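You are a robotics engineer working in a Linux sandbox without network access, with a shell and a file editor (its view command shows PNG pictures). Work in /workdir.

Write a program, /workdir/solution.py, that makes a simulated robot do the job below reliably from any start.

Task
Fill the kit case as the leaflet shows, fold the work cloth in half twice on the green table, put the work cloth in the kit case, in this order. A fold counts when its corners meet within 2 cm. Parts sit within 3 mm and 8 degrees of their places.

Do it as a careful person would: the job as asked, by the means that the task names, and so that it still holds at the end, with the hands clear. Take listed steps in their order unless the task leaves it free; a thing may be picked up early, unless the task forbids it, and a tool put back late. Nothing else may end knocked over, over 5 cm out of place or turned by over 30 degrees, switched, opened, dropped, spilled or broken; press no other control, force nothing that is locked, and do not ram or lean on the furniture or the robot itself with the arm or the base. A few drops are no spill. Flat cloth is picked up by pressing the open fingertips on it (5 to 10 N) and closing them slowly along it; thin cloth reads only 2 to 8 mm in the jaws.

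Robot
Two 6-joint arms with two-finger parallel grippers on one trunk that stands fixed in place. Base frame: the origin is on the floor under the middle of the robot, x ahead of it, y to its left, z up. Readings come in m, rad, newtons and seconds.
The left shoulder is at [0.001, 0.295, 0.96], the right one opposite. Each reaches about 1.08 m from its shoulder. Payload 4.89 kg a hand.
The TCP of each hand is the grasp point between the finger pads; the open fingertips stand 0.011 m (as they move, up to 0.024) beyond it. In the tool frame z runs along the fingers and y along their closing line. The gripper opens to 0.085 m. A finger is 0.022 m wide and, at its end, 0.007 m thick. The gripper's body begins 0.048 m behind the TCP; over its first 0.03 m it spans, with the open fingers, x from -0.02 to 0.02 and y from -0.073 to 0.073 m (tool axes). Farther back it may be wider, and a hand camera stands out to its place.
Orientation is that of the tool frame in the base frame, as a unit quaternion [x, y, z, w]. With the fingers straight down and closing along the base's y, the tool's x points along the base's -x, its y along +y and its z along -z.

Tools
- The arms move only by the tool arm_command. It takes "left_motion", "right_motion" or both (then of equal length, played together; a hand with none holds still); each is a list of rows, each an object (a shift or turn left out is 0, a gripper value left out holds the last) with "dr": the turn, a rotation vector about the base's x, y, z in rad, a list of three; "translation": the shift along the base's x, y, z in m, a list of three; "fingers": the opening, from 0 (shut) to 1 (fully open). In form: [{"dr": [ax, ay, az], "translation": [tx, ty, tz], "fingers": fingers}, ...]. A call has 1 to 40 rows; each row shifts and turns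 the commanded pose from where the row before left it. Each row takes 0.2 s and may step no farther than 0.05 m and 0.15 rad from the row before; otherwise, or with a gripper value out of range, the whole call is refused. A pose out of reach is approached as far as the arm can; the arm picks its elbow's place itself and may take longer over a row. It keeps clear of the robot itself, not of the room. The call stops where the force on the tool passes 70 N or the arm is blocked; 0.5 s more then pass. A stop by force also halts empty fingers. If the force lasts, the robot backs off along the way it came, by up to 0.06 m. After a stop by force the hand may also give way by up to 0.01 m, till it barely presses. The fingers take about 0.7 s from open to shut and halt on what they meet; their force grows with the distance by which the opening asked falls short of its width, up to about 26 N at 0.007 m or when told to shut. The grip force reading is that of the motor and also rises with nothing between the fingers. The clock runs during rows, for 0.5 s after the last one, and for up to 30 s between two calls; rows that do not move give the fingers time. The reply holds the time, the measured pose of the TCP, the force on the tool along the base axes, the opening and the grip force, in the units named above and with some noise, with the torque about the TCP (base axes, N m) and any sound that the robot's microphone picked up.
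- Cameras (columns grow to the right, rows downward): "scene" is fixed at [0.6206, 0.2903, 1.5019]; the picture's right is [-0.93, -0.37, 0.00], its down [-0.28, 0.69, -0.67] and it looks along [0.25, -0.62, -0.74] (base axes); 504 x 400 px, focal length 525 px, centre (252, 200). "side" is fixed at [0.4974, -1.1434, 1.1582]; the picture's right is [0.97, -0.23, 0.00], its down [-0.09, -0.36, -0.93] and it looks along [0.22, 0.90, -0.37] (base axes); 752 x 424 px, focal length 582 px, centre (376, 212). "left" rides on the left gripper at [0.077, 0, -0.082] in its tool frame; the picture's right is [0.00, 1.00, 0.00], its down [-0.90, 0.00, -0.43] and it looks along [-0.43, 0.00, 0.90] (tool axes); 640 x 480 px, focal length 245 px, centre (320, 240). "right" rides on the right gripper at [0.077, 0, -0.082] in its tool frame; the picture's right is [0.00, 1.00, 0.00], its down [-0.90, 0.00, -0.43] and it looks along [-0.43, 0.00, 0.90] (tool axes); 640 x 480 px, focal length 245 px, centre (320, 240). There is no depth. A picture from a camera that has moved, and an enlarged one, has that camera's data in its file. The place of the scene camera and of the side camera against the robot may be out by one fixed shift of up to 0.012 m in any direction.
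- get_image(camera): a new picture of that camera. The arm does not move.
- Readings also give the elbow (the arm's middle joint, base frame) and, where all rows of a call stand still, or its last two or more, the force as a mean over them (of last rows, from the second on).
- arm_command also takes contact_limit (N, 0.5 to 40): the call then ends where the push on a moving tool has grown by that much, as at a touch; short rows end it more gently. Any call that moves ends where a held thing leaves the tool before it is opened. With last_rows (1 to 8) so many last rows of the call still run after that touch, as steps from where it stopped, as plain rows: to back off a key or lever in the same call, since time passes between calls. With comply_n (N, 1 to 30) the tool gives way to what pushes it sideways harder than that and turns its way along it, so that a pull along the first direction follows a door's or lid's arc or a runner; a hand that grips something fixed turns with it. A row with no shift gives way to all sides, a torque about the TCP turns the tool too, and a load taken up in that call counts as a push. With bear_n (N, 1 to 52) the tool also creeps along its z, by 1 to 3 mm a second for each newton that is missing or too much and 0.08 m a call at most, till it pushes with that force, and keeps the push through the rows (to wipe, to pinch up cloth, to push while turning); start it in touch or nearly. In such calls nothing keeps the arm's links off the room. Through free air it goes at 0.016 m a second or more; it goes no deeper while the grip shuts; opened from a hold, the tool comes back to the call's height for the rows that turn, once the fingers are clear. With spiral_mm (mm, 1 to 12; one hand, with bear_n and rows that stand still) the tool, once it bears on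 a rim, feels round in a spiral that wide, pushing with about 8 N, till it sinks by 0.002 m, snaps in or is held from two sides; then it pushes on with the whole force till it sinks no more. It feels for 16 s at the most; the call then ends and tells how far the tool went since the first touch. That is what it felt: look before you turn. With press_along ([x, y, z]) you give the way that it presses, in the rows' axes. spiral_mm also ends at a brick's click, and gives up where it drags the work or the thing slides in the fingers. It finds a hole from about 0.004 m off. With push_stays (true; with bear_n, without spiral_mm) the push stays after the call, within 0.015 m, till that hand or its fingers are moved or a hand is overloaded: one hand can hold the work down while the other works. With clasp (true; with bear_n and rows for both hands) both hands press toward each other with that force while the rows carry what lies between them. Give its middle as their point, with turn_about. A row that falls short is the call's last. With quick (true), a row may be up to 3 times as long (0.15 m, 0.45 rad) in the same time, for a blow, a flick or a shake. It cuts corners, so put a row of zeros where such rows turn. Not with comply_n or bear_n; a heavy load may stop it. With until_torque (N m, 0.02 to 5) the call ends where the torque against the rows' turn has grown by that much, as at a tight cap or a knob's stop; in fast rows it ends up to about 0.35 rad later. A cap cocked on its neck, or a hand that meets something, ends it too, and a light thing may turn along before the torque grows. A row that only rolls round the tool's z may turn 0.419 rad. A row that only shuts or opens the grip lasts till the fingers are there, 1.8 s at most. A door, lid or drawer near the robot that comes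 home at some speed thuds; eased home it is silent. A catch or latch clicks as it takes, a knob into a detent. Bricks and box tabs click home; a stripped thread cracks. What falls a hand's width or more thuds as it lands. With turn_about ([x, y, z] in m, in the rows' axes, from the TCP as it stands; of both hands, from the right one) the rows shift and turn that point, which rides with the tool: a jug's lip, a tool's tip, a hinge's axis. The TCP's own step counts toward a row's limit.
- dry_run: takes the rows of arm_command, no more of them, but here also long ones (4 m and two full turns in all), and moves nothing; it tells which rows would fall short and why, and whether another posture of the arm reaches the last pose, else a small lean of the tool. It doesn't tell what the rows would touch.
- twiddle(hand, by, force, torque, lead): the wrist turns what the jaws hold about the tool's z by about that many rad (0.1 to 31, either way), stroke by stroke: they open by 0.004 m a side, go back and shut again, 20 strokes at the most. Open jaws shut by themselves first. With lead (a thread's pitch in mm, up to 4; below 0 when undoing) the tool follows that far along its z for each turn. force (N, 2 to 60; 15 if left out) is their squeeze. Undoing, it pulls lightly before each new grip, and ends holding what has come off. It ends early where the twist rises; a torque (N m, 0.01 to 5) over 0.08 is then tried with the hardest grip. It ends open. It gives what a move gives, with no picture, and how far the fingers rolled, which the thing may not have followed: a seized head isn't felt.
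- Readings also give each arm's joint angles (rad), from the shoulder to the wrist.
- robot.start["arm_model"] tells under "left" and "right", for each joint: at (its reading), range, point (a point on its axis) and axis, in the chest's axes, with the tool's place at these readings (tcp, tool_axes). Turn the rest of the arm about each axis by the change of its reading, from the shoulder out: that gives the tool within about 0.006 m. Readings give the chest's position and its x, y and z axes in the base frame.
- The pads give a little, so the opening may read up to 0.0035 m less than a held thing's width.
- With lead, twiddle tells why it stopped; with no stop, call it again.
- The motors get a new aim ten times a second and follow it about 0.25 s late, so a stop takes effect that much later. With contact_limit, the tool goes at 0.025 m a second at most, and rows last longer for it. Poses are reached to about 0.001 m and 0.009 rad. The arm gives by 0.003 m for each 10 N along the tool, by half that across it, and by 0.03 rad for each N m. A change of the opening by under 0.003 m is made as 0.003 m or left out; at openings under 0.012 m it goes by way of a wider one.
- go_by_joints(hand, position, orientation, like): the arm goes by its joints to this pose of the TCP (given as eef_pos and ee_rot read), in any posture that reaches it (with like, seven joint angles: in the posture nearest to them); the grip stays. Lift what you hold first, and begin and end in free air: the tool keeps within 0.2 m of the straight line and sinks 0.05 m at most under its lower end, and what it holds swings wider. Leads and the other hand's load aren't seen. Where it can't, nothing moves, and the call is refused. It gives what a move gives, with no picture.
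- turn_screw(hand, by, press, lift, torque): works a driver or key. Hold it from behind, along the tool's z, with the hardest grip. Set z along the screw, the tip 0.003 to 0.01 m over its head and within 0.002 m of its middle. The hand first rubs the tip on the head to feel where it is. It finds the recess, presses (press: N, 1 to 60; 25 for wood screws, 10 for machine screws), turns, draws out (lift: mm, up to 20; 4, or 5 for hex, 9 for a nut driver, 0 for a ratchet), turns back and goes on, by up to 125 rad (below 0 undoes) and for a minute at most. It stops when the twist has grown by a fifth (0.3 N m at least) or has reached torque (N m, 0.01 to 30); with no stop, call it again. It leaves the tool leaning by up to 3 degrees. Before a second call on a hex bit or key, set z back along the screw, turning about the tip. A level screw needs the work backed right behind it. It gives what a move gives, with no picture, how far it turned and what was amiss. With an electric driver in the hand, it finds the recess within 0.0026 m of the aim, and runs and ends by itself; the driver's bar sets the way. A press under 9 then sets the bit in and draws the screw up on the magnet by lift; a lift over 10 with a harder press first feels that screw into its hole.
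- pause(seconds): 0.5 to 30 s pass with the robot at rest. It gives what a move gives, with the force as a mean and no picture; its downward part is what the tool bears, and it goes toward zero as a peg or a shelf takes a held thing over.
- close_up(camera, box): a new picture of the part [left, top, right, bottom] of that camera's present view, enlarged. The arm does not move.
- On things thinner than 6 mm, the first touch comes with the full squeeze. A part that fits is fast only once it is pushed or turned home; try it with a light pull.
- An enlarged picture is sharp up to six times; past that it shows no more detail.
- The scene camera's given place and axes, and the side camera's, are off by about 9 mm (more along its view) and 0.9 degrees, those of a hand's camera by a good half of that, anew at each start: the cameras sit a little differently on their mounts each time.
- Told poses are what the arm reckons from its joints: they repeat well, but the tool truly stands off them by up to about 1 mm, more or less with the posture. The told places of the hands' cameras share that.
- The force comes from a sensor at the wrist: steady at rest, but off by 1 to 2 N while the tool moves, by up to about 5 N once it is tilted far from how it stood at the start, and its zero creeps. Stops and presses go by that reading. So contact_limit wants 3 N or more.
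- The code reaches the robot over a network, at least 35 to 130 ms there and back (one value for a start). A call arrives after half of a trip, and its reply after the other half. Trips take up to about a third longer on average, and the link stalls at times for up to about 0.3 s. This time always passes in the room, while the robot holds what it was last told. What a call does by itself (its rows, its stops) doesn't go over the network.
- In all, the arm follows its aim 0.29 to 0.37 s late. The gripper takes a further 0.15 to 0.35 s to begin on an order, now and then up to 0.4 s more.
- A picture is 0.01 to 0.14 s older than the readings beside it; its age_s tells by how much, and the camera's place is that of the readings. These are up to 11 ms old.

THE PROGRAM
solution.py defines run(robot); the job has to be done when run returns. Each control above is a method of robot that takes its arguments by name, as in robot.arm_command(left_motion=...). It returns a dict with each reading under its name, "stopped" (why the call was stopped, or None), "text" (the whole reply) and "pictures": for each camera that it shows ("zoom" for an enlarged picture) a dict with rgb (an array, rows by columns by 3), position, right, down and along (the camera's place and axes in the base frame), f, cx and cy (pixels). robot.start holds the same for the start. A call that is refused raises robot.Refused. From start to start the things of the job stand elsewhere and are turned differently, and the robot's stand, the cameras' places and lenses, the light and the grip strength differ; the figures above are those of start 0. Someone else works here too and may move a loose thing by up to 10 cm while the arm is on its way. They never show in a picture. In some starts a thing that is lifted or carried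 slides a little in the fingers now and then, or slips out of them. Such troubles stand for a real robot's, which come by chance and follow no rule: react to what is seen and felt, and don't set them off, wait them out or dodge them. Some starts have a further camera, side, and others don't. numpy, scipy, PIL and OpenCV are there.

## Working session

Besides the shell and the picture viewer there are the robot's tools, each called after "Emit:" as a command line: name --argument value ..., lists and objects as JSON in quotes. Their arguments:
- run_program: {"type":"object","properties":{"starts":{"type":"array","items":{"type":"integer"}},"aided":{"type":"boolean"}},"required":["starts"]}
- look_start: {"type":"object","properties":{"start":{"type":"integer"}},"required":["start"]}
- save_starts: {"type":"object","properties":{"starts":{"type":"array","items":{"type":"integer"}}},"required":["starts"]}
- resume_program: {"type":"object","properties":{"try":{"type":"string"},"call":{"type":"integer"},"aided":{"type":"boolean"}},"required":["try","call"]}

Start 0 reads:
time_s: 0.0
left_eef_pos: [0.5592, 0.0366, 1.0867]
left_ee_rot: [0.0, 1.0, 0.0, 0.0]
left_contact_force: [0.0, 0.0, 0.0]
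left_moment: [0.0, 0.0, 0.0]
left_width: 0.0853
left_finger_force: 0.1
left_joint angles: [0.44, 0.298, 0.0, 1.368, 1.667, 1.571, 0.44]
left_elbow: [0.17, 0.3601, 1.3659]
right_eef_pos: [0.4975, -0.4407, 1.0091]
right_ee_rot: [0.0, 1.0, 0.0, 0.0]
right_contact_force: [0.0, 0.0, 0.0]
right_moment: [0.0, 0.0, 0.0]
right_width: 0.0853
right_finger_force: 0.0
right_joint angles: [-0.358, -0.124, 0.0, 2.033, 1.909, 1.571, -0.358]
right_elbow: [0.013, -0.395, 1.382]
chest position: [-0.0, -0.0001, 0.96]
chest axes: [[1.0, 0.0, 0.0], [0.0, 1.0, 0.0], [0.0, 0.0, 1.0]]
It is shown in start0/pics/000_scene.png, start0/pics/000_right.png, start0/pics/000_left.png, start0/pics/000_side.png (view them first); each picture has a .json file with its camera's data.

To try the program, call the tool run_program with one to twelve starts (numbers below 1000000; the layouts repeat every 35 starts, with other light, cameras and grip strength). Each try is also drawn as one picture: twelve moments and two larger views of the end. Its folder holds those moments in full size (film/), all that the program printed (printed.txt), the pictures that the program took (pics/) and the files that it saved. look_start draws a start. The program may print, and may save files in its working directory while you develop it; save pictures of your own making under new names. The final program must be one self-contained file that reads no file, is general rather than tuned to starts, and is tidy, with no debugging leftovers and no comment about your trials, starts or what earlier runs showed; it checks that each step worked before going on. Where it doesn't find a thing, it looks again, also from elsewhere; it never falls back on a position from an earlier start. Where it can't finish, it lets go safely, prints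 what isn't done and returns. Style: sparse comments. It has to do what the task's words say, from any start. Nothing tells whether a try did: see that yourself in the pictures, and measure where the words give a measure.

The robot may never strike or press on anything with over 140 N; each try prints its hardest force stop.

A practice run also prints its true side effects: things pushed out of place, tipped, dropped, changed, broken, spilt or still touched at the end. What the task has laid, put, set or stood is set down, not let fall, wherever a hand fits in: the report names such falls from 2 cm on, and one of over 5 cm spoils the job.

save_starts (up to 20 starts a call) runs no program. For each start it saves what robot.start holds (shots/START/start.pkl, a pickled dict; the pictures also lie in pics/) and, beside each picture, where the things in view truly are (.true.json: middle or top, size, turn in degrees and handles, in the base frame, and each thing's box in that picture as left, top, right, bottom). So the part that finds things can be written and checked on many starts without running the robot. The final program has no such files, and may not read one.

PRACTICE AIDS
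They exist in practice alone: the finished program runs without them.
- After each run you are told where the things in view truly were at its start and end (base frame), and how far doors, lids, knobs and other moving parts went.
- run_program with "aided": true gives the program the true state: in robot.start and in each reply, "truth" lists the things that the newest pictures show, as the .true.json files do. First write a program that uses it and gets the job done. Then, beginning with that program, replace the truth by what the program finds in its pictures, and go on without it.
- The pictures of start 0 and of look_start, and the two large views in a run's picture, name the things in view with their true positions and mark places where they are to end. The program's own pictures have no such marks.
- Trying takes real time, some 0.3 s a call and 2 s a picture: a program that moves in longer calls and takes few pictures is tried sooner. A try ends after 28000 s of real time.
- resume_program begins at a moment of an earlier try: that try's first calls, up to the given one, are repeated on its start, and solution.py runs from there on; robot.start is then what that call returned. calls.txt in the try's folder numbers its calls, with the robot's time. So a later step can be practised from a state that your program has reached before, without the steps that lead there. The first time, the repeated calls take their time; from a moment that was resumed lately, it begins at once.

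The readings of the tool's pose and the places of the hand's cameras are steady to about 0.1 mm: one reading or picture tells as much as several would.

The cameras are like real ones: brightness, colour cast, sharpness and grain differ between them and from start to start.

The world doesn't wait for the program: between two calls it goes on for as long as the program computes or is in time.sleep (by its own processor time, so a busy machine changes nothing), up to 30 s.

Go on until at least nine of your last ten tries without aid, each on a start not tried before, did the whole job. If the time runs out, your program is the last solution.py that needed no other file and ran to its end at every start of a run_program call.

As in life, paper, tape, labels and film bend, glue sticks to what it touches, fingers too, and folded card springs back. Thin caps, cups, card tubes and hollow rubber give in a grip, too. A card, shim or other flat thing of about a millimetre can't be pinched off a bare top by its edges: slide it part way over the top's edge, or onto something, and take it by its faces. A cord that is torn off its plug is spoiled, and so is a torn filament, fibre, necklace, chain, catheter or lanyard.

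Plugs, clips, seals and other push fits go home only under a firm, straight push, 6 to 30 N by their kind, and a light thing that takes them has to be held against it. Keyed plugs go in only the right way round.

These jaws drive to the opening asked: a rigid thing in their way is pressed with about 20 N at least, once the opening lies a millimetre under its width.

```bash
cd /workdir; ls -laR . | head -50; for f in start0/pics/*.json; do echo $f; cat $f; echo; done; nproc; python3 --version
```

```text
.:
total 16
drwxr-xr-x  4 agent agent 4096 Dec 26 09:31 .
drwxr-xr-x 22 root  root  4096 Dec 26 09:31 ..
drwxr-xr-x  2 agent agent 4096 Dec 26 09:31 pics
drwxr-xr-x  3 agent agent 4096 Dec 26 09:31 start0

./pics:
total 8
drwxr-xr-x 2 agent agent 4096 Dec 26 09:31 .
drwxr-xr-x 4 agent agent 4096 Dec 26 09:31 ..

./start0:
total 12
drwxr-xr-x 3 agent agent 4096 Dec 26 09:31 .
drwxr-xr-x 4 agent agent 4096 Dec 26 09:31 ..
drwxr-xr-x 2 agent agent 4096 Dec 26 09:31 pics

./start0/pics:
total 1504
drwxr-xr-x 2 agent agent   4096 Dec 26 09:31 .
drwxr-xr-x 3 agent agent   4096 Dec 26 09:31 ..
-rw-r--r-- 1 agent agent    196 Jan  1  1970 000_left.json
-rw-r--r-- 1 agent agent 394326 Jan  1  1970 000_left.png
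-rw-r--r-- 1 agent agent    195 Jan  1  1970 000_right.json
-rw-r--r-- 1 agent agent 350623 Jan  1  1970 000_right.png
-rw-r--r-- 1 agent agent    199 Jan  1  1970 000_scene.json
-rw-r--r-- 1 agent agent 331824 Jan  1  1970 000_scene.png
-rw-r--r-- 1 agent agent    199 Jan  1  1970 000_side.json
-rw-r--r-- 1 agent agent 426856 Jan  1  1970 000_side.png
start0/pics/000_left.json
{"position": [0.4823, 0.0369, 1.1687], "right": [0.002, 1.0, -0.0004], "down": [0.9031, -0.0017, 0.4295], "along": [0.4295, -0.0012, -0.9031], "f": 244.8, "cx": 320.0, "cy": 240.0, "age_s": 0.038}
start0/pics/000_right.json
{"position": [0.4212, -0.4398, 1.0902], "right": [0.0013, 1.0, 0.0001], "down": [0.903, -0.0012, 0.4296], "along": [0.4296, -0.0005, -0.903], "f": 244.8, "cx": 320.0, "cy": 240.0, "age_s": 0.037}
start0/pics/000_scene.json
{"position": [0.6206, 0.2903, 1.5019], "right": [-0.9274, -0.3741, 0.0], "down": [-0.2769, 0.6865, -0.6724], "along": [0.2515, -0.6236, -0.7402], "f": 525.0, "cx": 252.0, "cy": 200.0, "age_s": 0.038}
start0/pics/000_side.json
{"position": [0.4974, -1.1434, 1.1582], "right": [0.9726, -0.2325, 0.0], "down": [-0.0869, -0.3636, -0.9275], "along": [0.2156, 0.9021, -0.3738], "f": 582.5, "cx": 376.0, "cy": 212.0, "age_s": 0.037}
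2
Python 3.13.15
```

View /workdir/start0/pics/000_scene.png

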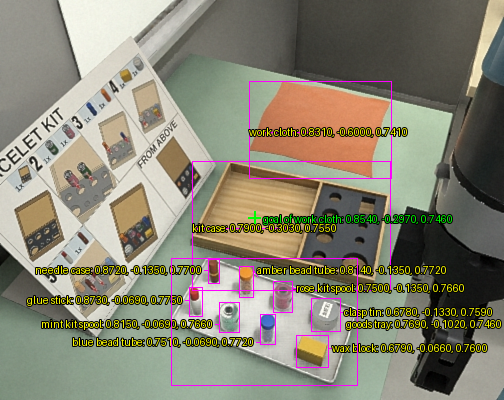

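View /workdir/start0/pics/000_right.png

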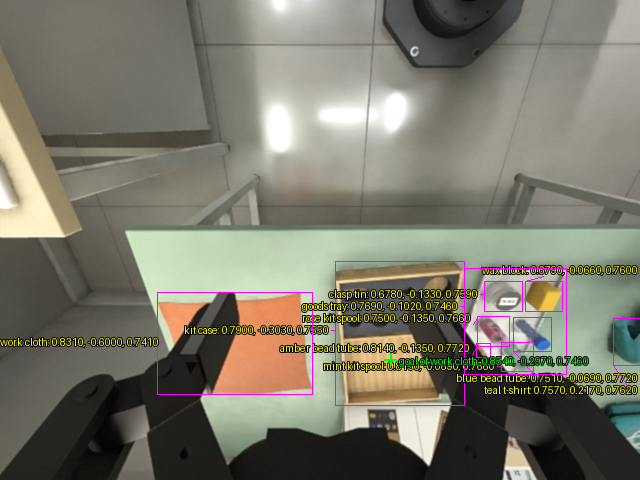

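View /workdir/start0/pics/000_left.png

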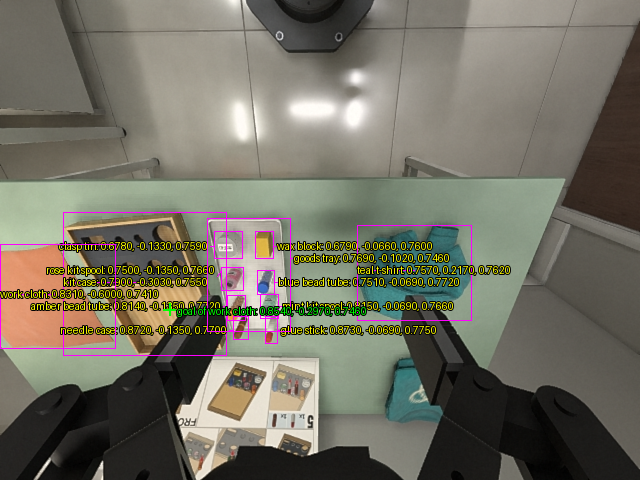

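View /workdir/start0/pics/000_side.png

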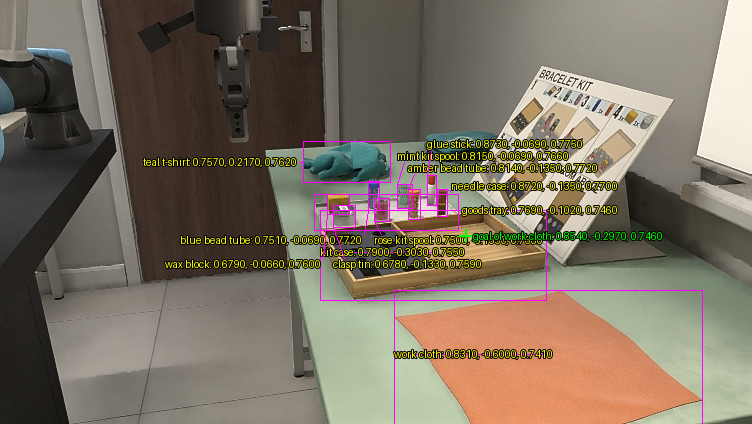

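Emit:
save_starts --starts '[0,1,2,3,4,5,6,7,8,9,10,11,12,13,14,15,16,17,18,19]'

```text
shots/0: start.pkl, pics/000_scene.true.json, pics/000_right.true.json, pics/000_left.true.json, pics/000_side.true.json
shots/1: start.pkl, pics/000_scene.true.json, pics/000_right.true.json, pics/000_left.true.json, pics/000_side.true.json
shots/2: start.pkl, pics/000_scene.true.json, pics/000_right.true.json, pics/000_left.true.json, pics/000_side.true.json
shots/3: start.pkl, pics/000_scene.true.json, pics/000_right.true.json, pics/000_left.true.json, pics/000_side.true.json
shots/4: start.pkl, pics/000_scene.true.json, pics/000_right.true.json, pics/000_left.true.json, pics/000_side.true.json
shots/5: start.pkl, pics/000_scene.true.json, pics/000_right.true.json, pics/000_left.true.json, pics/000_side.true.json
shots/6: start.pkl, pics/000_scene.true.json, pics/000_right.true.json, pics/000_left.true.json, pics/000_side.true.json
shots/7: start.pkl, pics/000_scene.true.json, pics/000_right.true.json, pics/000_left.true.json, pics/000_side.true.json
shots/8: start.pkl, pics/000_scene.true.json, pics/000_right.true.json, pics/000_left.true.json, pics/000_side.true.json
shots/9: start.pkl, pics/000_scene.true.json, pics/000_right.true.json, pics/000_left.true.json, pics/000_side.true.json
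shots/10: start.pkl, pics/000_scene.true.json, pics/000_right.true.json, pics/000_left.true.json, pics/000_side.true.json
shots/11: start.pkl, pics/000_scene.true.json, pics/000_right.true.json, pics/000_left.true.json, pics/000_side.true.json
shots/12: start.pkl, pics/000_scene.true.json, pics/000_right.true.json, pics/000_left.true.json, pics/000_side.true.json
shots/13: start.pkl, pics/000_scene.true.json, pics/000_right.true.json, pics/000_left.true.json, pics/000_side.true.json
shots/14: start.pkl, pics/000_scene.true.json, pics/000_right.true.json, pics/000_left.true.json, pics/000_side.true.json
shots/15: start.pkl, pics/000_scene.true.json, pics/000_right.true.json, pics/000_left.true.json, pics/000_side.true.json
shots/16: start.pkl, pics/000_scene.true.json, pics/000_right.true.json, pics/000_left.true.json, pics/000_side.true.json
shots/17: start.pkl, pics/000_scene.true.json, pics/000_right.true.json, pics/000_left.true.json, pics/000_side.true.json
shots/18: start.pkl, pics/000_scene.true.json, pics/000_right.true.json, pics/000_left.true.json, pics/000_side.true.json
shots/19: start.pkl, pics/000_scene.true.json, pics/000_right.true.json, pics/000_left.true.json, pics/000_side.true.json
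```

Emit:
save_starts --starts '[20,21,22,23,24,25,26,27,28,29,30,31,32,33,34,35,36,37,38,39]'

```text
shots/20: start.pkl, pics/000_scene.true.json, pics/000_right.true.json, pics/000_left.true.json, pics/000_side.true.json
shots/21: start.pkl, pics/000_scene.true.json, pics/000_right.true.json, pics/000_left.true.json, pics/000_side.true.json
shots/22: start.pkl, pics/000_scene.true.json, pics/000_right.true.json, pics/000_left.true.json, pics/000_side.true.json
shots/23: start.pkl, pics/000_scene.true.json, pics/000_right.true.json, pics/000_left.true.json, pics/000_side.true.json
shots/24: start.pkl, pics/000_scene.true.json, pics/000_right.true.json, pics/000_left.true.json, pics/000_side.true.json
shots/25: start.pkl, pics/000_scene.true.json, pics/000_right.true.json, pics/000_left.true.json, pics/000_side.true.json
shots/26: start.pkl, pics/000_scene.true.json, pics/000_right.true.json, pics/000_left.true.json, pics/000_side.true.json
shots/27: start.pkl, pics/000_scene.true.json, pics/000_right.true.json, pics/000_left.true.json, pics/000_side.true.json
shots/28: start.pkl, pics/000_scene.true.json, pics/000_right.true.json, pics/000_left.true.json, pics/000_side.true.json
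shots/29: start.pkl, pics/000_scene.true.json, pics/000_right.true.json, pics/000_left.true.json, pics/000_side.true.json
shots/30: start.pkl, pics/000_scene.true.json, pics/000_right.true.json, pics/000_left.true.json, pics/000_side.true.json
shots/31: start.pkl, pics/000_scene.true.json, pics/000_right.true.json, pics/000_left.true.json, pics/000_side.true.json
shots/32: start.pkl, pics/000_scene.true.json, pics/000_right.true.json, pics/000_left.true.json, pics/000_side.true.json
shots/33: start.pkl, pics/000_scene.true.json, pics/000_right.true.json, pics/000_left.true.json, pics/000_side.true.json
shots/34: start.pkl, pics/000_scene.true.json, pics/000_right.true.json, pics/000_left.true.json, pics/000_side.true.json
shots/35: start.pkl, pics/000_scene.true.json, pics/000_right.true.json, pics/000_left.true.json, pics/000_side.true.json
shots/36: start.pkl, pics/000_scene.true.json, pics/000_right.true.json, pics/000_left.true.json, pics/000_side.true.json
shots/37: start.pkl, pics/000_scene.true.json, pics/000_right.true.json, pics/000_left.true.json, pics/000_side.true.json
shots/38: start.pkl, pics/000_scene.true.json, pics/000_right.true.json, pics/000_left.true.json, pics/000_side.true.json
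shots/39: start.pkl, pics/000_scene.true.json, pics/000_right.true.json, pics/000_left.true.json, pics/000_side.true.json
```

```bash
cd /workdir; ls -R shots/0; cat shots/0/pics/000_scene.true.json; echo; python3 -c "
import pickle
s=pickle.load(open('shots/0/start.pkl','rb'))
for k,v in s.items():
    if k=='pictures':
        for c,p in v.items(): print(c,{a:(b if a!='rgb' else b.shape) for a,b in p.items()})
    else: print(k,repr(v))
"; pip list 2>/dev/null
```

```text
shots/0:
pics
start.pkl

shots/0/pics:
000_left.json
000_left.png
000_left.true.json
000_right.json
000_right.png
000_right.true.json
000_scene.json
000_scene.png
000_scene.true.json
000_side.json
000_side.png
000_side.true.json
{"time_s": 0.0, "things": [{"name": "kit case", "centre": [0.79, -0.303, 0.755], "size": [0.2, 0.32, 0.03], "yaw": -85.0, "tilt": 0, "foot_top_z": [0.74, 0.77], "box": [192, 161, 390, 290]}, {"name": "amber bead tube", "centre": [0.814, -0.135, 0.772], "size": [0.022, 0.022, 0.056], "yaw": -90.0, "tilt": 0, "foot_top_z": [0.744, 0.8], "box": [239, 266, 253, 297]}, {"name": "rose kit spool", "centre": [0.75, -0.135, 0.766], "size": [0.029, 0.029, 0.044], "yaw": -90.0, "tilt": 0, "foot_top_z": [0.744, 0.788], "box": [273, 281, 292, 312]}, {"name": "mint kit spool", "centre": [0.815, -0.069, 0.766], "size": [0.029, 0.029, 0.044], "yaw": -90.0, "tilt": 0, "foot_top_z": [0.744, 0.788], "box": [219, 302, 239, 332]}, {"name": "blue bead tube", "centre": [0.751, -0.069, 0.772], "size": [0.022, 0.022, 0.056], "yaw": -90.0, "tilt": 0, "foot_top_z": [0.744, 0.8], "box": [260, 314, 275, 344]}, {"name": "clasp tin", "centre": [0.678, -0.133, 0.759], "size": [0.042, 0.042, 0.03], "yaw": -90.0, "tilt": 0, "foot_top_z": [0.744, 0.774], "box": [311, 298, 340, 331]}, {"name": "needle case", "centre":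 [0.872, -0.135, 0.77], "size": [0.016, 0.016, 0.052], "yaw": -90.0, "tilt": 0, "foot_top_z": [0.744, 0.796], "box": [208, 259, 219, 283]}, {"name": "glue stick", "centre": [0.873, -0.069, 0.775], "size": [0.016, 0.016, 0.062], "yaw": -90.0, "tilt": 0, "foot_top_z": [0.744, 0.806], "box": [189, 287, 202, 316]}, {"name": "wax block", "centre": [0.679, -0.066, 0.76], "size": [0.04, 0.024, 0.032], "yaw": 0.0, "tilt": 0, "foot_top_z": [0.744, 0.776], "box": [296, 335, 328, 367]}, {"name": "work cloth", "centre": [0.831, -0.6, 0.741], "corners": [[0.706, -0.736, 0.741], [0.968, -0.719, 0.741], [0.947, -0.46, 0.741], [0.685, -0.477, 0.741]], "top_z": 0.744, "own_corners": [[0.685, -0.477, 0.741], [0.706, -0.736, 0.741], [0.968, -0.719, 0.741], [0.947, -0.46, 0.741]], "lies_open": 1.0, "box": [249, 81, 391, 178]}, {"name": "green table", "top": [0.9, -0.145, 0.74], "size": [1.2, 0.66], "yaw": -90.0}, {"name": "kit case", "top": [0.854, -0.297, 0.746], "size": [0.186, 0.178], "yaw": -85.0}, {"name": "teal t-shirt", "centre": [0.757, 0.217, 0.762], "corners": [[0.675, 0.14, 0.742], [0.837, 0.158, 0.75], [0.764, 0.332, 0.76], [0.652, 0.289, 0.755]], "top_z": 0.81, "own_corners": [[0.706, 0.21, 0.745], [0.725, 0.219, 0.742], [0.795, 0.16, 0.741], [0.673, 0.295, 0.741]], "lies_open": 0.23, "neck": [0.805, 0.261, 0.742]}, {"name": "goods tray", "centre": [0.769, -0.102, 0.746], "size": [0.135, 0.27, 0.012], "yaw": -90.0, "tilt": 0, "foot_top_z": [0.74, 0.752], "box": [171, 258, 357, 385]}]}
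stopped None
text 'time_s: 0.0\nleft_eef_pos: [0.5592, 0.0366, 1.0867]\nleft_ee_rot: [0.0, 1.0, 0.0, 0.0]\nleft_contact_force: [0.0, 0.0, 0.0]\nleft_moment: [0.0, 0.0, 0.0]\nleft_width: 0.0853\nleft_finger_force: 0.1\nleft_joint angles: [0.44, 0.298, 0.0, 1.368, 1.667, 1.571, 0.44]\nleft_elbow: [0.17, 0.3601, 1.3659]\nright_eef_pos: [0.4975, -0.4407, 1.0091]\nright_ee_rot: [0.0, 1.0, 0.0, 0.0]\nright_contact_force: [0.0, 0.0, 0.0]\nright_moment: [0.0, 0.0, 0.0]\nright_width: 0.0853\nright_finger_force: 0.0\nright_joint angles: [-0.358, -0.124, 0.0, 2.033, 1.909, 1.571, -0.358]\nright_elbow: [0.013, -0.395, 1.382]\nchest position: [-0.0, -0.0001, 0.96]\nchest axes: [[1.0, 0.0, 0.0], [0.0, 1.0, 0.0], [0.0, 0.0, 1.0]]'
time_s 0.0
left_eef_pos [0.5592, 0.0366, 1.0867]
left_ee_rot [0.0, 1.0, 0.0, 0.0]
left_contact_force [0.0, 0.0, 0.0]
left_moment [0.0, 0.0, 0.0]
left_width 0.0853
left_finger_force 0.1
left_joint angles [0.44, 0.298, 0.0, 1.368, 1.667, 1.571, 0.44]
left_elbow [0.17, 0.3601, 1.3659]
right_eef_pos [0.4975, -0.4407, 1.0091]
right_ee_rot [0.0, 1.0, 0.0, 0.0]
right_contact_force [0.0, 0.0, 0.0]
right_moment [0.0, 0.0, 0.0]
right_width 0.0853
right_finger_force 0.0
right_joint angles [-0.358, -0.124, 0.0, 2.033, 1.909, 1.571, -0.358]
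right_elbow [0.013, -0.395, 1.382]
chest position [-0.0, -0.0001, 0.96]
chest axes [[1.0, 0.0, 0.0], [0.0, 1.0, 0.0], [0.0, 0.0, 1.0]]
scene {'position': array([0.6206, 0.2903, 1.5019]), 'right': array([-0.9274, -0.3741,  0.    ]), 'down': array([-0.2769,  0.6865, -0.6724]), 'along': array([ 0.2515, -0.6236, -0.7402]), 'f': 525.0, 'cx': 252.0, 'cy': 200.0, 'age_s': 0.038, 'rgb': (400, 504, 3)}
right {'position': array([ 0.4212, -0.4398,  1.0902]), 'right': array([1.3e-03, 1.0e+00, 1.0e-04]), 'down': array([ 0.903 , -0.0012,  0.4296]), 'along': array([ 4.296e-01, -5.000e-04, -9.030e-01]), 'f': 244.8, 'cx': 320.0, 'cy': 240.0, 'age_s': 0.037, 'rgb': (480, 640, 3)}
left {'position': array([0.4823, 0.0369, 1.1687]), 'right': array([ 2.e-03,  1.e+00, -4.e-04]), 'down': array([ 0.9031, -0.0017,  0.4295]), 'along': array([ 0.4295, -0.0012, -0.9031]), 'f': 244.8, 'cx': 320.0, 'cy': 240.0, 'age_s': 0.038, 'rgb': (480, 640, 3)}
side {'position': array([ 0.4974, -1.1434,  1.1582]), 'right': array([ 0.9726, -0.2325,  0.    ]), 'down': array([-0.0869, -0.3636, -0.9275]), 'along': array([ 0.2156,  0.9021, -0.3738]), 'f': 582.5, 'cx': 376.0, 'cy': 212.0, 'age_s': 0.037, 'rgb': (424, 752, 3)}
arm_model {'left': {'at': [0.44035, 0.29828, 0.0, 1.36869, 1.66679, 1.57062, 0.44], 'range': [[-2.96706, 2.96706], [-1.65806, 1.95477], [0.0, 0.0], [0.03491, 2.86234], [-1.15192, 4.76475], [-2.96706, 2.96706], [-3.05433, 3.05433]], 'point': [[0.06, 0.42, 0.0], [0.0012, 0.2952, 0.0], [0.0012, 0.2952, 0.0], [0.17, 0.3604, 0.4062], [0.523, 0.1941, 0.3686], [0.4688, 0.0792, 0.3686], [0.5593, 0.0366, 0.2686]], 'axis': [[0.0, 0.0, -1.0], [0.4262, 0.9046, 0.0], [0.0, 0.0, 0.0], [0.4262, 0.9046, 0.0], [-0.4262, -0.9046, 0.0], [0.9046, -0.4262, -0.0001], [0.0002, 0.0002, 1.0]], 'slides': [False, False, False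, False, False, False, False], 'tcp': [0.5592, 0.0366, 0.1266], 'tool_axes': [[-1.0, 0.0003, 0.0002], [0.0003, 1.0, -0.0002], [-0.0002, -0.0002, -1.0]]}, 'right': {'at': [-0.35832, -0.12409, 0.0, 2.03418, 1.90956, 1.57062, -0.35849], 'range': [[-2.96706, 2.96706], [-1.65806, 1.95477], [0.0, 0.0], [0.03491, 2.86234], [-1.15192, 4.76475], [-2.96706, 2.96706], [-3.05433, 3.05433]], 'point': [[0.06, -0.42, 0.0], [0.1084, -0.2908, 0.0], [0.1084, -0.2908, 0.0], [0.0132, -0.395, 0.4217], [0.3594, -0.5247, 0.2913], [0.4039, -0.4057, 0.2913], [0.4975, -0.4408, 0.1913]], 'axis': [[0.0, 0.0, 1.0], [0.3508, 0.9365, 0.0], [0.0, 0.0, 0.0], [0.3508, 0.9365, 0.0], [-0.3508, -0.9365, 0.0], [-0.9365, 0.3508, 0.0004], [-0.0003, 0.0003, -1.0]], 'slides': [False, False, False, False, False, False, False], 'tcp': [0.4975, -0.4407, 0.0492], 'tool_axes': [[-1.0, -0.0002, 0.0003], [-0.0002, 1.0, 0.0003], [-0.0003, 0.0003, -1.0]]}}
```

```bash
cd /workdir; python3 -m pip list 2>/dev/null; python3 -c "
import cv2,scipy,numpy,PIL; print(cv2.__version__,scipy.__version__,numpy.__version__,PIL.__version__)"; cat > lib0.py <<'E'
import pickle, json, glob, numpy as np
def load(n):
    s=pickle.load(open(f'/workdir/shots/{n}/start.pkl','rb'))
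    th={}
    for f in glob.glob(f'/workdir/shots/{n}/pics/*.true.json'):
        for t in json.load(open(f))['things']:
            k=t['name']+('_top' if 'top' in t else '')
            th[k]=t
    return s,th
E
python3 -c "
from lib0 import *
for n in range(40):
    s,th=load(n)
    print('==',n,list(s['pictures']),s['left_eef_pos'],s['right_eef_pos'])
    for k,t in th.items():
        if 'corners' in t: print('   ',k,t['centre'],t['corners'] if 'cloth' in k else '',t['top_z'])
        else: print('   ',k,t.get('centre',t.get('top')),t['size'],t['yaw'])
" > all.txt; head -150 all.txt
```

```text
4.12.0 1.16.1 2.3.5 12.3.0
== 0 ['scene', 'right', 'left', 'side'] [0.5592, 0.0366, 1.0867] [0.4975, -0.4407, 1.0091]
    kit case [0.79, -0.303, 0.755] [0.2, 0.32, 0.03] -85.0
    amber bead tube [0.814, -0.135, 0.772] [0.022, 0.022, 0.056] -90.0
    rose kit spool [0.75, -0.135, 0.766] [0.029, 0.029, 0.044] -90.0
    mint kit spool [0.815, -0.069, 0.766] [0.029, 0.029, 0.044] -90.0
    blue bead tube [0.751, -0.069, 0.772] [0.022, 0.022, 0.056] -90.0
    clasp tin [0.678, -0.133, 0.759] [0.042, 0.042, 0.03] -90.0
    needle case [0.872, -0.135, 0.77] [0.016, 0.016, 0.052] -90.0
    glue stick [0.873, -0.069, 0.775] [0.016, 0.016, 0.062] -90.0
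    wax block [0.679, -0.066, 0.76] [0.04, 0.024, 0.032] 0.0
    work cloth [0.831, -0.6, 0.741] [[0.706, -0.736, 0.741], [0.968, -0.719, 0.741], [0.947, -0.46, 0.741], [0.685, -0.477, 0.741]] 0.744
    green table_top [0.9, -0.145, 0.74] [1.2, 0.66] -90.0
    kit case_top [0.854, -0.297, 0.746] [0.186, 0.178] -85.0
    teal t-shirt [0.757, 0.217, 0.762]  0.81
    goods tray [0.769, -0.102, 0.746] [0.135, 0.27, 0.012] -90.0
== 1 ['scene', 'right', 'left', 'side'] [0.5545, 0.0799, 1.0825] [0.5178, -0.4069, 0.9895]
    kit case [0.78, -0.268, 0.755] [0.2, 0.32, 0.03] -96.0
    amber bead tube [0.797, -0.079, 0.772] [0.022, 0.022, 0.056] -85.0
    rose kit spool [0.733, -0.084, 0.766] [0.029, 0.029, 0.044] -85.0
    mint kit spool [0.791, -0.013, 0.766] [0.029, 0.029, 0.044] -85.0
    blue bead tube [0.728, -0.018, 0.772] [0.022, 0.022, 0.056] -85.0
    clasp tin [0.661, -0.089, 0.759] [0.042, 0.042, 0.03] -85.0
    needle case [0.855, -0.074, 0.77] [0.016, 0.016, 0.052] -85.0
    glue stick [0.849, -0.008, 0.775] [0.016, 0.016, 0.062] -85.0
    wax block [0.656, -0.022, 0.76] [0.04, 0.024, 0.032] 5.0
    work cloth [0.752, -0.542, 0.741] [[0.857, -0.69, 0.741], [0.898, -0.433, 0.741], [0.64, -0.387, 0.741], [0.598, -0.644, 0.741]] 0.744
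    green table_top [0.9, -0.095, 0.74] [1.2, 0.66] -90.0
    kit case_top [0.844, -0.275, 0.746] [0.186, 0.178] -96.0
    goods tray [0.748, -0.05, 0.746] [0.135, 0.27, 0.012] -85.0
    teal t-shirt [0.757, 0.267, 0.762]  0.81
== 2 ['scene', 'right', 'left', 'side'] [0.5555, 0.0731, 1.0353] [0.64, -0.3944, 1.021]
    kit case [0.787, -0.156, 0.755] [0.2, 0.32, 0.03] -85.0
    amber bead tube [0.833, 0.022, 0.772] [0.022, 0.022, 0.056] -89.0
    rose kit spool [0.769, 0.02, 0.766] [0.029, 0.029, 0.044] -89.0
    mint kit spool [0.831, 0.088, 0.766] [0.029, 0.029, 0.044] -89.0
    blue bead tube [0.767, 0.086, 0.772] [0.022, 0.022, 0.056] -89.0
    clasp tin [0.697, 0.019, 0.759] [0.042, 0.042, 0.03] -89.0
    needle case [0.891, 0.023, 0.77] [0.016, 0.016, 0.052] -89.0
    glue stick [0.889, 0.089, 0.775] [0.016, 0.016, 0.062] -89.0
    wax block [0.695, 0.086, 0.76] [0.04, 0.024, 0.032] 1.0
    work cloth [0.732, -0.448, 0.741] [[0.847, -0.588, 0.741], [0.872, -0.329, 0.741], [0.61, -0.301, 0.741], [0.586, -0.56, 0.741]] 0.744
    green table_top [0.9, 0.005, 0.74] [1.2, 0.66] -90.0
    kit case_top [0.851, -0.15, 0.746] [0.186, 0.178] -85.0
    goods tray [0.786, 0.053, 0.746] [0.135, 0.27, 0.012] -89.0
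    calculator [0.45, -0.73, 0.81] [0.1, 0.145, 0.02] 174.0
    teal t-shirt [0.757, 0.367, 0.762]  0.81
== 3 ['scene', 'right', 'left', 'side'] [0.5542, 0.0826, 1.0259] [0.6213, -0.4733, 0.983]
    kit case [0.789, -0.151, 0.755] [0.2, 0.32, 0.03] -95.0
    amber bead tube [0.804, 0.019, 0.772] [0.022, 0.022, 0.056] -90.0
    rose kit spool [0.74, 0.019, 0.766] [0.029, 0.029, 0.044] -90.0
    mint kit spool [0.804, 0.085, 0.766] [0.029, 0.029, 0.044] -90.0
    blue bead tube [0.74, 0.085, 0.772] [0.022, 0.022, 0.056] -90.0
    clasp tin [0.668, 0.021, 0.759] [0.042, 0.042, 0.03] -90.0
    needle case [0.862, 0.019, 0.77] [0.016, 0.016, 0.052] -90.0
    glue stick [0.862, 0.085, 0.775] [0.016, 0.016, 0.062] -90.0
    wax block [0.668, 0.088, 0.76] [0.04, 0.024, 0.032] 0.0
    work cloth [0.748, -0.417, 0.741] [[0.619, -0.549, 0.741], [0.881, -0.54, 0.741], [0.869, -0.28, 0.741], [0.607, -0.289, 0.741]] 0.744
    green table_top [0.9, 0.005, 0.74] [1.2, 0.66] -90.0
    kit case_top [0.853, -0.157, 0.746] [0.186, 0.178] -95.0
    goods tray [0.758, 0.052, 0.746] [0.135, 0.27, 0.012] -90.0
    calculator [0.45, -0.73, 0.81] [0.1, 0.145, 0.02] 174.0
    rubber stamp [0.48, -0.85, 0.839] [0.062, 0.03, 0.078] -172.0
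    teal t-shirt [0.758, 0.367, 0.762]  0.81
== 4 ['scene', 'right', 'left', 'side'] [0.5528, 0.0892, 1.0067] [0.5304, -0.426, 1.062]
    kit case [0.748, -0.143, 0.755] [0.2, 0.32, 0.03] -92.0
    amber bead tube [0.801, 0.017, 0.772] [0.022, 0.022, 0.056] -90.0
    rose kit spool [0.737, 0.017, 0.766] [0.029, 0.029, 0.044] -90.0
    mint kit spool [0.801, 0.083, 0.766] [0.029, 0.029, 0.044] -90.0
    blue bead tube [0.737, 0.083, 0.772] [0.022, 0.022, 0.056] -90.0
    clasp tin [0.665, 0.018, 0.759] [0.042, 0.042, 0.03] -90.0
    needle case [0.859, 0.017, 0.77] [0.016, 0.016, 0.052] -90.0
    glue stick [0.859, 0.083, 0.775] [0.016, 0.016, 0.062] -90.0
    wax block [0.665, 0.085, 0.76] [0.04, 0.024, 0.032] 0.0
    work cloth [0.775, -0.455, 0.741] [[0.892, -0.593, 0.741], [0.913, -0.334, 0.741], [0.651, -0.31, 0.741], [0.631, -0.569, 0.741]] 0.744
    green table_top [0.9, 0.005, 0.74] [1.2, 0.66] -90.0
    kit case_top [0.812, -0.145, 0.746] [0.186, 0.178] -92.0
    goods tray [0.755, 0.05, 0.746] [0.135, 0.27, 0.012] -90.0
    calculator [0.45, -0.73, 0.81] [0.1, 0.145, 0.02] 174.0
    teal t-shirt [0.757, 0.367, 0.762]  0.81
== 5 ['scene', 'right', 'left', 'side'] [0.554, 0.0848, 1.0135] [0.4978, -0.3883, 1.0134]
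    kit case [0.75, -0.205, 0.755] [0.2, 0.32, 0.03] -95.0
    amber bead tube [0.787, -0.031, 0.772] [0.022, 0.022, 0.056] -91.0
    rose kit spool [0.723, -0.029, 0.766] [0.029, 0.029, 0.044] -91.0
    mint kit spool [0.788, 0.035, 0.766] [0.029, 0.029, 0.044] -91.0
    blue bead tube [0.724, 0.037, 0.772] [0.022, 0.022, 0.056] -91.0
    clasp tin [0.651, -0.027, 0.759] [0.042, 0.042, 0.03] -91.0
    needle case [0.845, -0.031, 0.77] [0.016, 0.016, 0.052] -91.0
    glue stick [0.846, 0.035, 0.775] [0.016, 0.016, 0.062] -91.0
    wax block [0.652, 0.04, 0.76] [0.04, 0.024, 0.032] -1.0
    work cloth [0.825, -0.493, 0.741] [[0.93, -0.64, 0.741], [0.972, -0.384, 0.741], [0.713, -0.338, 0.741], [0.672, -0.595, 0.741]] 0.744
    green table_top [0.9, -0.045, 0.74] [1.2, 0.66] -90.0
    kit case_top [0.814, -0.211, 0.746] [0.186, 0.178] -95.0
    goods tray [0.742, 0.003, 0.746] [0.135, 0.27, 0.012] -91.0
    teal t-shirt [0.757, 0.317, 0.762]  0.81
== 6 ['scene', 'right', 'left', 'side'] [0.6229, 0.0436, 1.007] [0.6339, -0.4297, 0.9875]
    kit case [0.791, -0.212, 0.755] [0.2, 0.32, 0.03] -98.0
    amber bead tube [0.816, -0.031, 0.772] [0.022, 0.022, 0.056] -91.0
    rose kit spool [0.752, -0.03, 0.766] [0.029, 0.029, 0.044] -91.0
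    mint kit spool [0.817, 0.035, 0.766] [0.029, 0.029, 0.044] -91.0
    blue bead tube [0.753, 0.036, 0.772] [0.022, 0.022, 0.056] -91.0
    clasp tin [0.68, -0.027, 0.759] [0.042, 0.042, 0.03] -91.0
    needle case [0.874, -0.032, 0.77] [0.016, 0.016, 0.052] -91.0
    glue stick [0.875, 0.034, 0.775] [0.016, 0.016, 0.062] -91.0
    wax block [0.681, 0.04, 0.76] [0.04, 0.024, 0.032] -1.0
    work cloth [0.766, -0.481, 0.741] [[0.629, -0.605, 0.741], [0.892, -0.613, 0.741], [0.896, -0.352, 0.741], [0.633, -0.345, 0.741]] 0.743
    green table_top [0.9, -0.045, 0.74] [1.2, 0.66] -90.0
    kit case_top [0.854, -0.221, 0.746] [0.186, 0.178] -98.0
    goods tray [0.77, 0.003, 0.746] [0.135, 0.27, 0.012] -91.0
    teal t-shirt [0.757, 0.317, 0.762]  0.81
    calculator [0.45, -0.78, 0.81] [0.1, 0.145, 0.02] 174.0
== 7 ['scene', 'right', 'left', 'side'] [0.5597, 0.0275, 1.0736] [0.6208, -0.4581, 1.0414]
    kit case [0.765, -0.241, 0.755] [0.2, 0.32, 0.03] -90.0
    amber bead tube [0.801, -0.083, 0.772] [0.022, 0.022, 0.056] -90.0
    rose kit spool [0.737, -0.083, 0.766] [0.029, 0.029, 0.044] -90.0
    mint kit spool [0.801, -0.017, 0.766] [0.029, 0.029, 0.044] -90.0
    blue bead tube [0.737, -0.017, 0.772] [0.022, 0.022, 0.056] -90.0
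    clasp tin [0.665, -0.082, 0.759] [0.042, 0.042, 0.03] -90.0
    needle case [0.859, -0.083, 0.77] [0.016, 0.016, 0.052] -90.0
    glue stick [0.859, -0.017, 0.775] [0.016, 0.016, 0.062] -90.0
    wax block [0.665, -0.015, 0.76] [0.04, 0.024, 0.032] 0.0
    work cloth [0.761, -0.551, 0.741] [[0.624, -0.675, 0.741], [0.887, -0.682, 0.741], [0.89, -0.421, 0.741], [0.627, -0.415, 0.741]] 0.744
    green table_top [0.9, -0.095, 0.74] [1.2, 0.66] -90.0
    kit case_top [0.829, -0.241, 0.746] [0.186, 0.178] -90.0
    goods tray [0.755, -0.05, 0.746] [0.135, 0.27, 0.012] -90.0
    teal t-shirt [0.757, 0.267, 0.762]  0.81
== 8 ['scene', 'right', 'left', 'side'] [0.5467, 0.1234, 0.9966] [0.6125, -0.4044, 0.9974]
    kit case [0.783, -0.14, 0.755] [0.2, 0.32, 0.03] -90.0
    amber bead tube [0.79, 0.021, 0.772] [0.022, 0.022, 0.056] -88.0
    rose kit spool [0.726, 0.018, 0.766] [0.029, 0.029, 0.044] -88.0
    mint kit spool [0.787, 0.086, 0.766] [0.029, 0.029, 0.044] -88.0
    blue bead tube [0.723, 0.084, 0.772] [0.022, 0.022, 0.056] -88.0
    clasp tin [0.654, 0.016, 0.759] [0.042, 0.042, 0.03] -88.0
    needle case [0.848, 0.023, 0.77] [0.016, 0.016, 0.052] -88.0
    glue stick [0.845, 0.089, 0.775] [0.016, 0.016, 0.062] -88.0
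    wax block [0.651, 0.083, 0.76] [0.04, 0.024, 0.032] 2.0
    work cloth [0.837, -0.445, 0.741] [[0.714, -0.583, 0.741], [0.975, -0.562, 0.741], [0.951, -0.303, 0.741], [0.689, -0.324, 0.741]] 0.744
    green table_top [0.9, 0.005, 0.74] [1.2, 0.66] -90.0
    kit case_top [0.847, -0.14, 0.746] [0.186, 0.178] -90.0
    goods tray [0.742, 0.052, 0.746] [0.135, 0.27, 0.012] -88.0
    teal t-shirt [0.757, 0.367, 0.762]  0.81
    calculator [0.45, -0.73, 0.81] [0.1, 0.145, 0.02] 174.0
== 9 ['scene', 'right', 'left', 'side'] [0.5493, 0.1123, 1.0081] [0.5203, -0.4265, 1.0458]
    kit case [0.787, -0.198, 0.755] [0.2, 0.32, 0.03] -88.0
    amber bead tube [0.801, -0.033, 0.772] [0.022, 0.022, 0.056] -90.0
    rose kit spool [0.737, -0.033, 0.766] [0.029, 0.029, 0.044] -90.0
    mint kit spool [0.801, 0.033, 0.766] [0.029, 0.029, 0.044] -90.0
    blue bead tube [0.737, 0.033, 0.772] [0.022, 0.022, 0.056] -90.0
    clasp tin [0.665, -0.032, 0.759] [0.042, 0.042, 0.03] -90.0
    needle case [0.859, -0.033, 0.77] [0.016, 0.016, 0.052] -90.0
    glue stick [0.859, 0.033, 0.775] [0.016, 0.016, 0.062] -90.0
```

```bash
cd /workdir; mkdir -p v; python3 -c "
from lib0 import *
from PIL import Image, ImageDraw
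for b in range(4):
    W=Image.new('RGB',(504*4,400*3))
    for i in range(10):
        n=b*10+i
        s,th=load(n)
        im=Image.fromarray(s['pictures']['scene']['rgb']); print(n,im.size,s['pictures']['scene']['f'],s['pictures']['scene']['position'], s['pictures']['left']['f'])
        ImageDraw.Draw(im).text((5,5),str(n),fill='red',font_size=24)
        W.paste(im,((i%4)*504,(i//4)*400))
    W.save(f'v/sc{b}.png')
"
```

```text
0 (504, 400) 525.0 [0.6206 0.2903 1.5019] 244.8
1 (504, 400) 397.8 [ 0.5957 -0.8394  1.5727] 244.8
2 (504, 400) 471.6 [0.6349 0.4245 1.4543] 244.8
3 (504, 400) 471.5 [0.4275 0.5589 1.3328] 244.8
4 (504, 400) 549.5 [0.5246 0.6615 1.7189] 244.8
5 (504, 400) 401.6 [ 0.5172 -0.7482  1.6067] 244.8
6 (504, 400) 450.7 [0.8743 0.2462 1.5775] 244.8
7 (504, 400) 549.5 [0.3838 0.7646 2.0705] 244.8
8 (504, 400) 519.6 [0.598  0.3945 1.5654] 244.8
9 (504, 400) 513.8 [0.6491 0.3857 1.4996] 244.8
10 (504, 400) 414.6 [ 0.4919 -0.8268  1.4304] 244.8
11 (504, 400) 423.4 [ 0.6597 -0.9011  1.3352] 244.8
12 (504, 400) 514.0 [0.5752 0.2473 1.6048] 244.8
13 (504, 400) 502.0 [0.5763 0.3432 1.5611] 244.8
14 (504, 400) 453.6 [ 0.4916 -0.9396  1.3586] 244.8
15 (504, 400) 431.9 [ 0.4341 -0.8445  1.3838] 244.8
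16 (504, 400) 507.2 [0.5308 0.2261 1.5629] 244.8
17 (504, 400) 549.5 [ 0.1619 -1.1313  1.5161] 244.8
18 (504, 400) 496.5 [ 0.3255 -0.8946  1.3393] 244.8
19 (504, 400) 532.2 [0.5933 0.34   1.4503] 244.8
20 (504, 400) 444.4 [0.6241 0.3863 1.373 ] 244.8
21 (504, 400) 549.5 [ 1.1119 -1.1716  1.5389] 244.8
22 (504, 400) 498.5 [0.5378 0.4083 1.4484] 244.8
23 (504, 400) 419.5 [ 0.4496 -0.7346  1.5434] 244.8
24 (504, 400) 511.5 [0.6246 0.3057 1.5838] 244.8
25 (504, 400) 549.5 [ 0.2914 -1.1512  1.5517] 244.8
26 (504, 400) 451.8 [ 0.5778 -0.9291  1.3034] 244.8
27 (504, 400) 539.8 [0.7478 0.3027 1.5703] 244.8
28 (504, 400) 455.0 [ 0.6427 -0.991   1.3281] 244.8
29 (504, 400) 398.4 [ 0.4785 -0.8394  1.5737] 244.8
30 (504, 400) 549.5 [0.4427 0.5037 1.7787] 244.8
31 (504, 400) 429.4 [ 0.5915 -1.0021  1.3412] 244.8
32 (504, 400) 549.5 [0.2301 0.7095 1.5079] 244.8
33 (504, 400) 518.4 [0.6235 0.356  1.5299] 244.8
34 (504, 400) 409.3 [ 0.4615 -0.7768  1.5148] 244.8
35 (504, 400) 448.4 [ 0.2871 -0.9147  1.3841] 244.8
36 (504, 400) 549.5 [ 0.451  -1.0797  1.8323] 244.8
37 (504, 400) 503.6 [ 0.1604 -0.7047  1.3684] 244.8
38 (504, 400) 526.5 [0.6364 0.3453 1.6394] 244.8
39 (504, 400) 549.5 [0.9926 0.5984 1.7529] 244.8
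```

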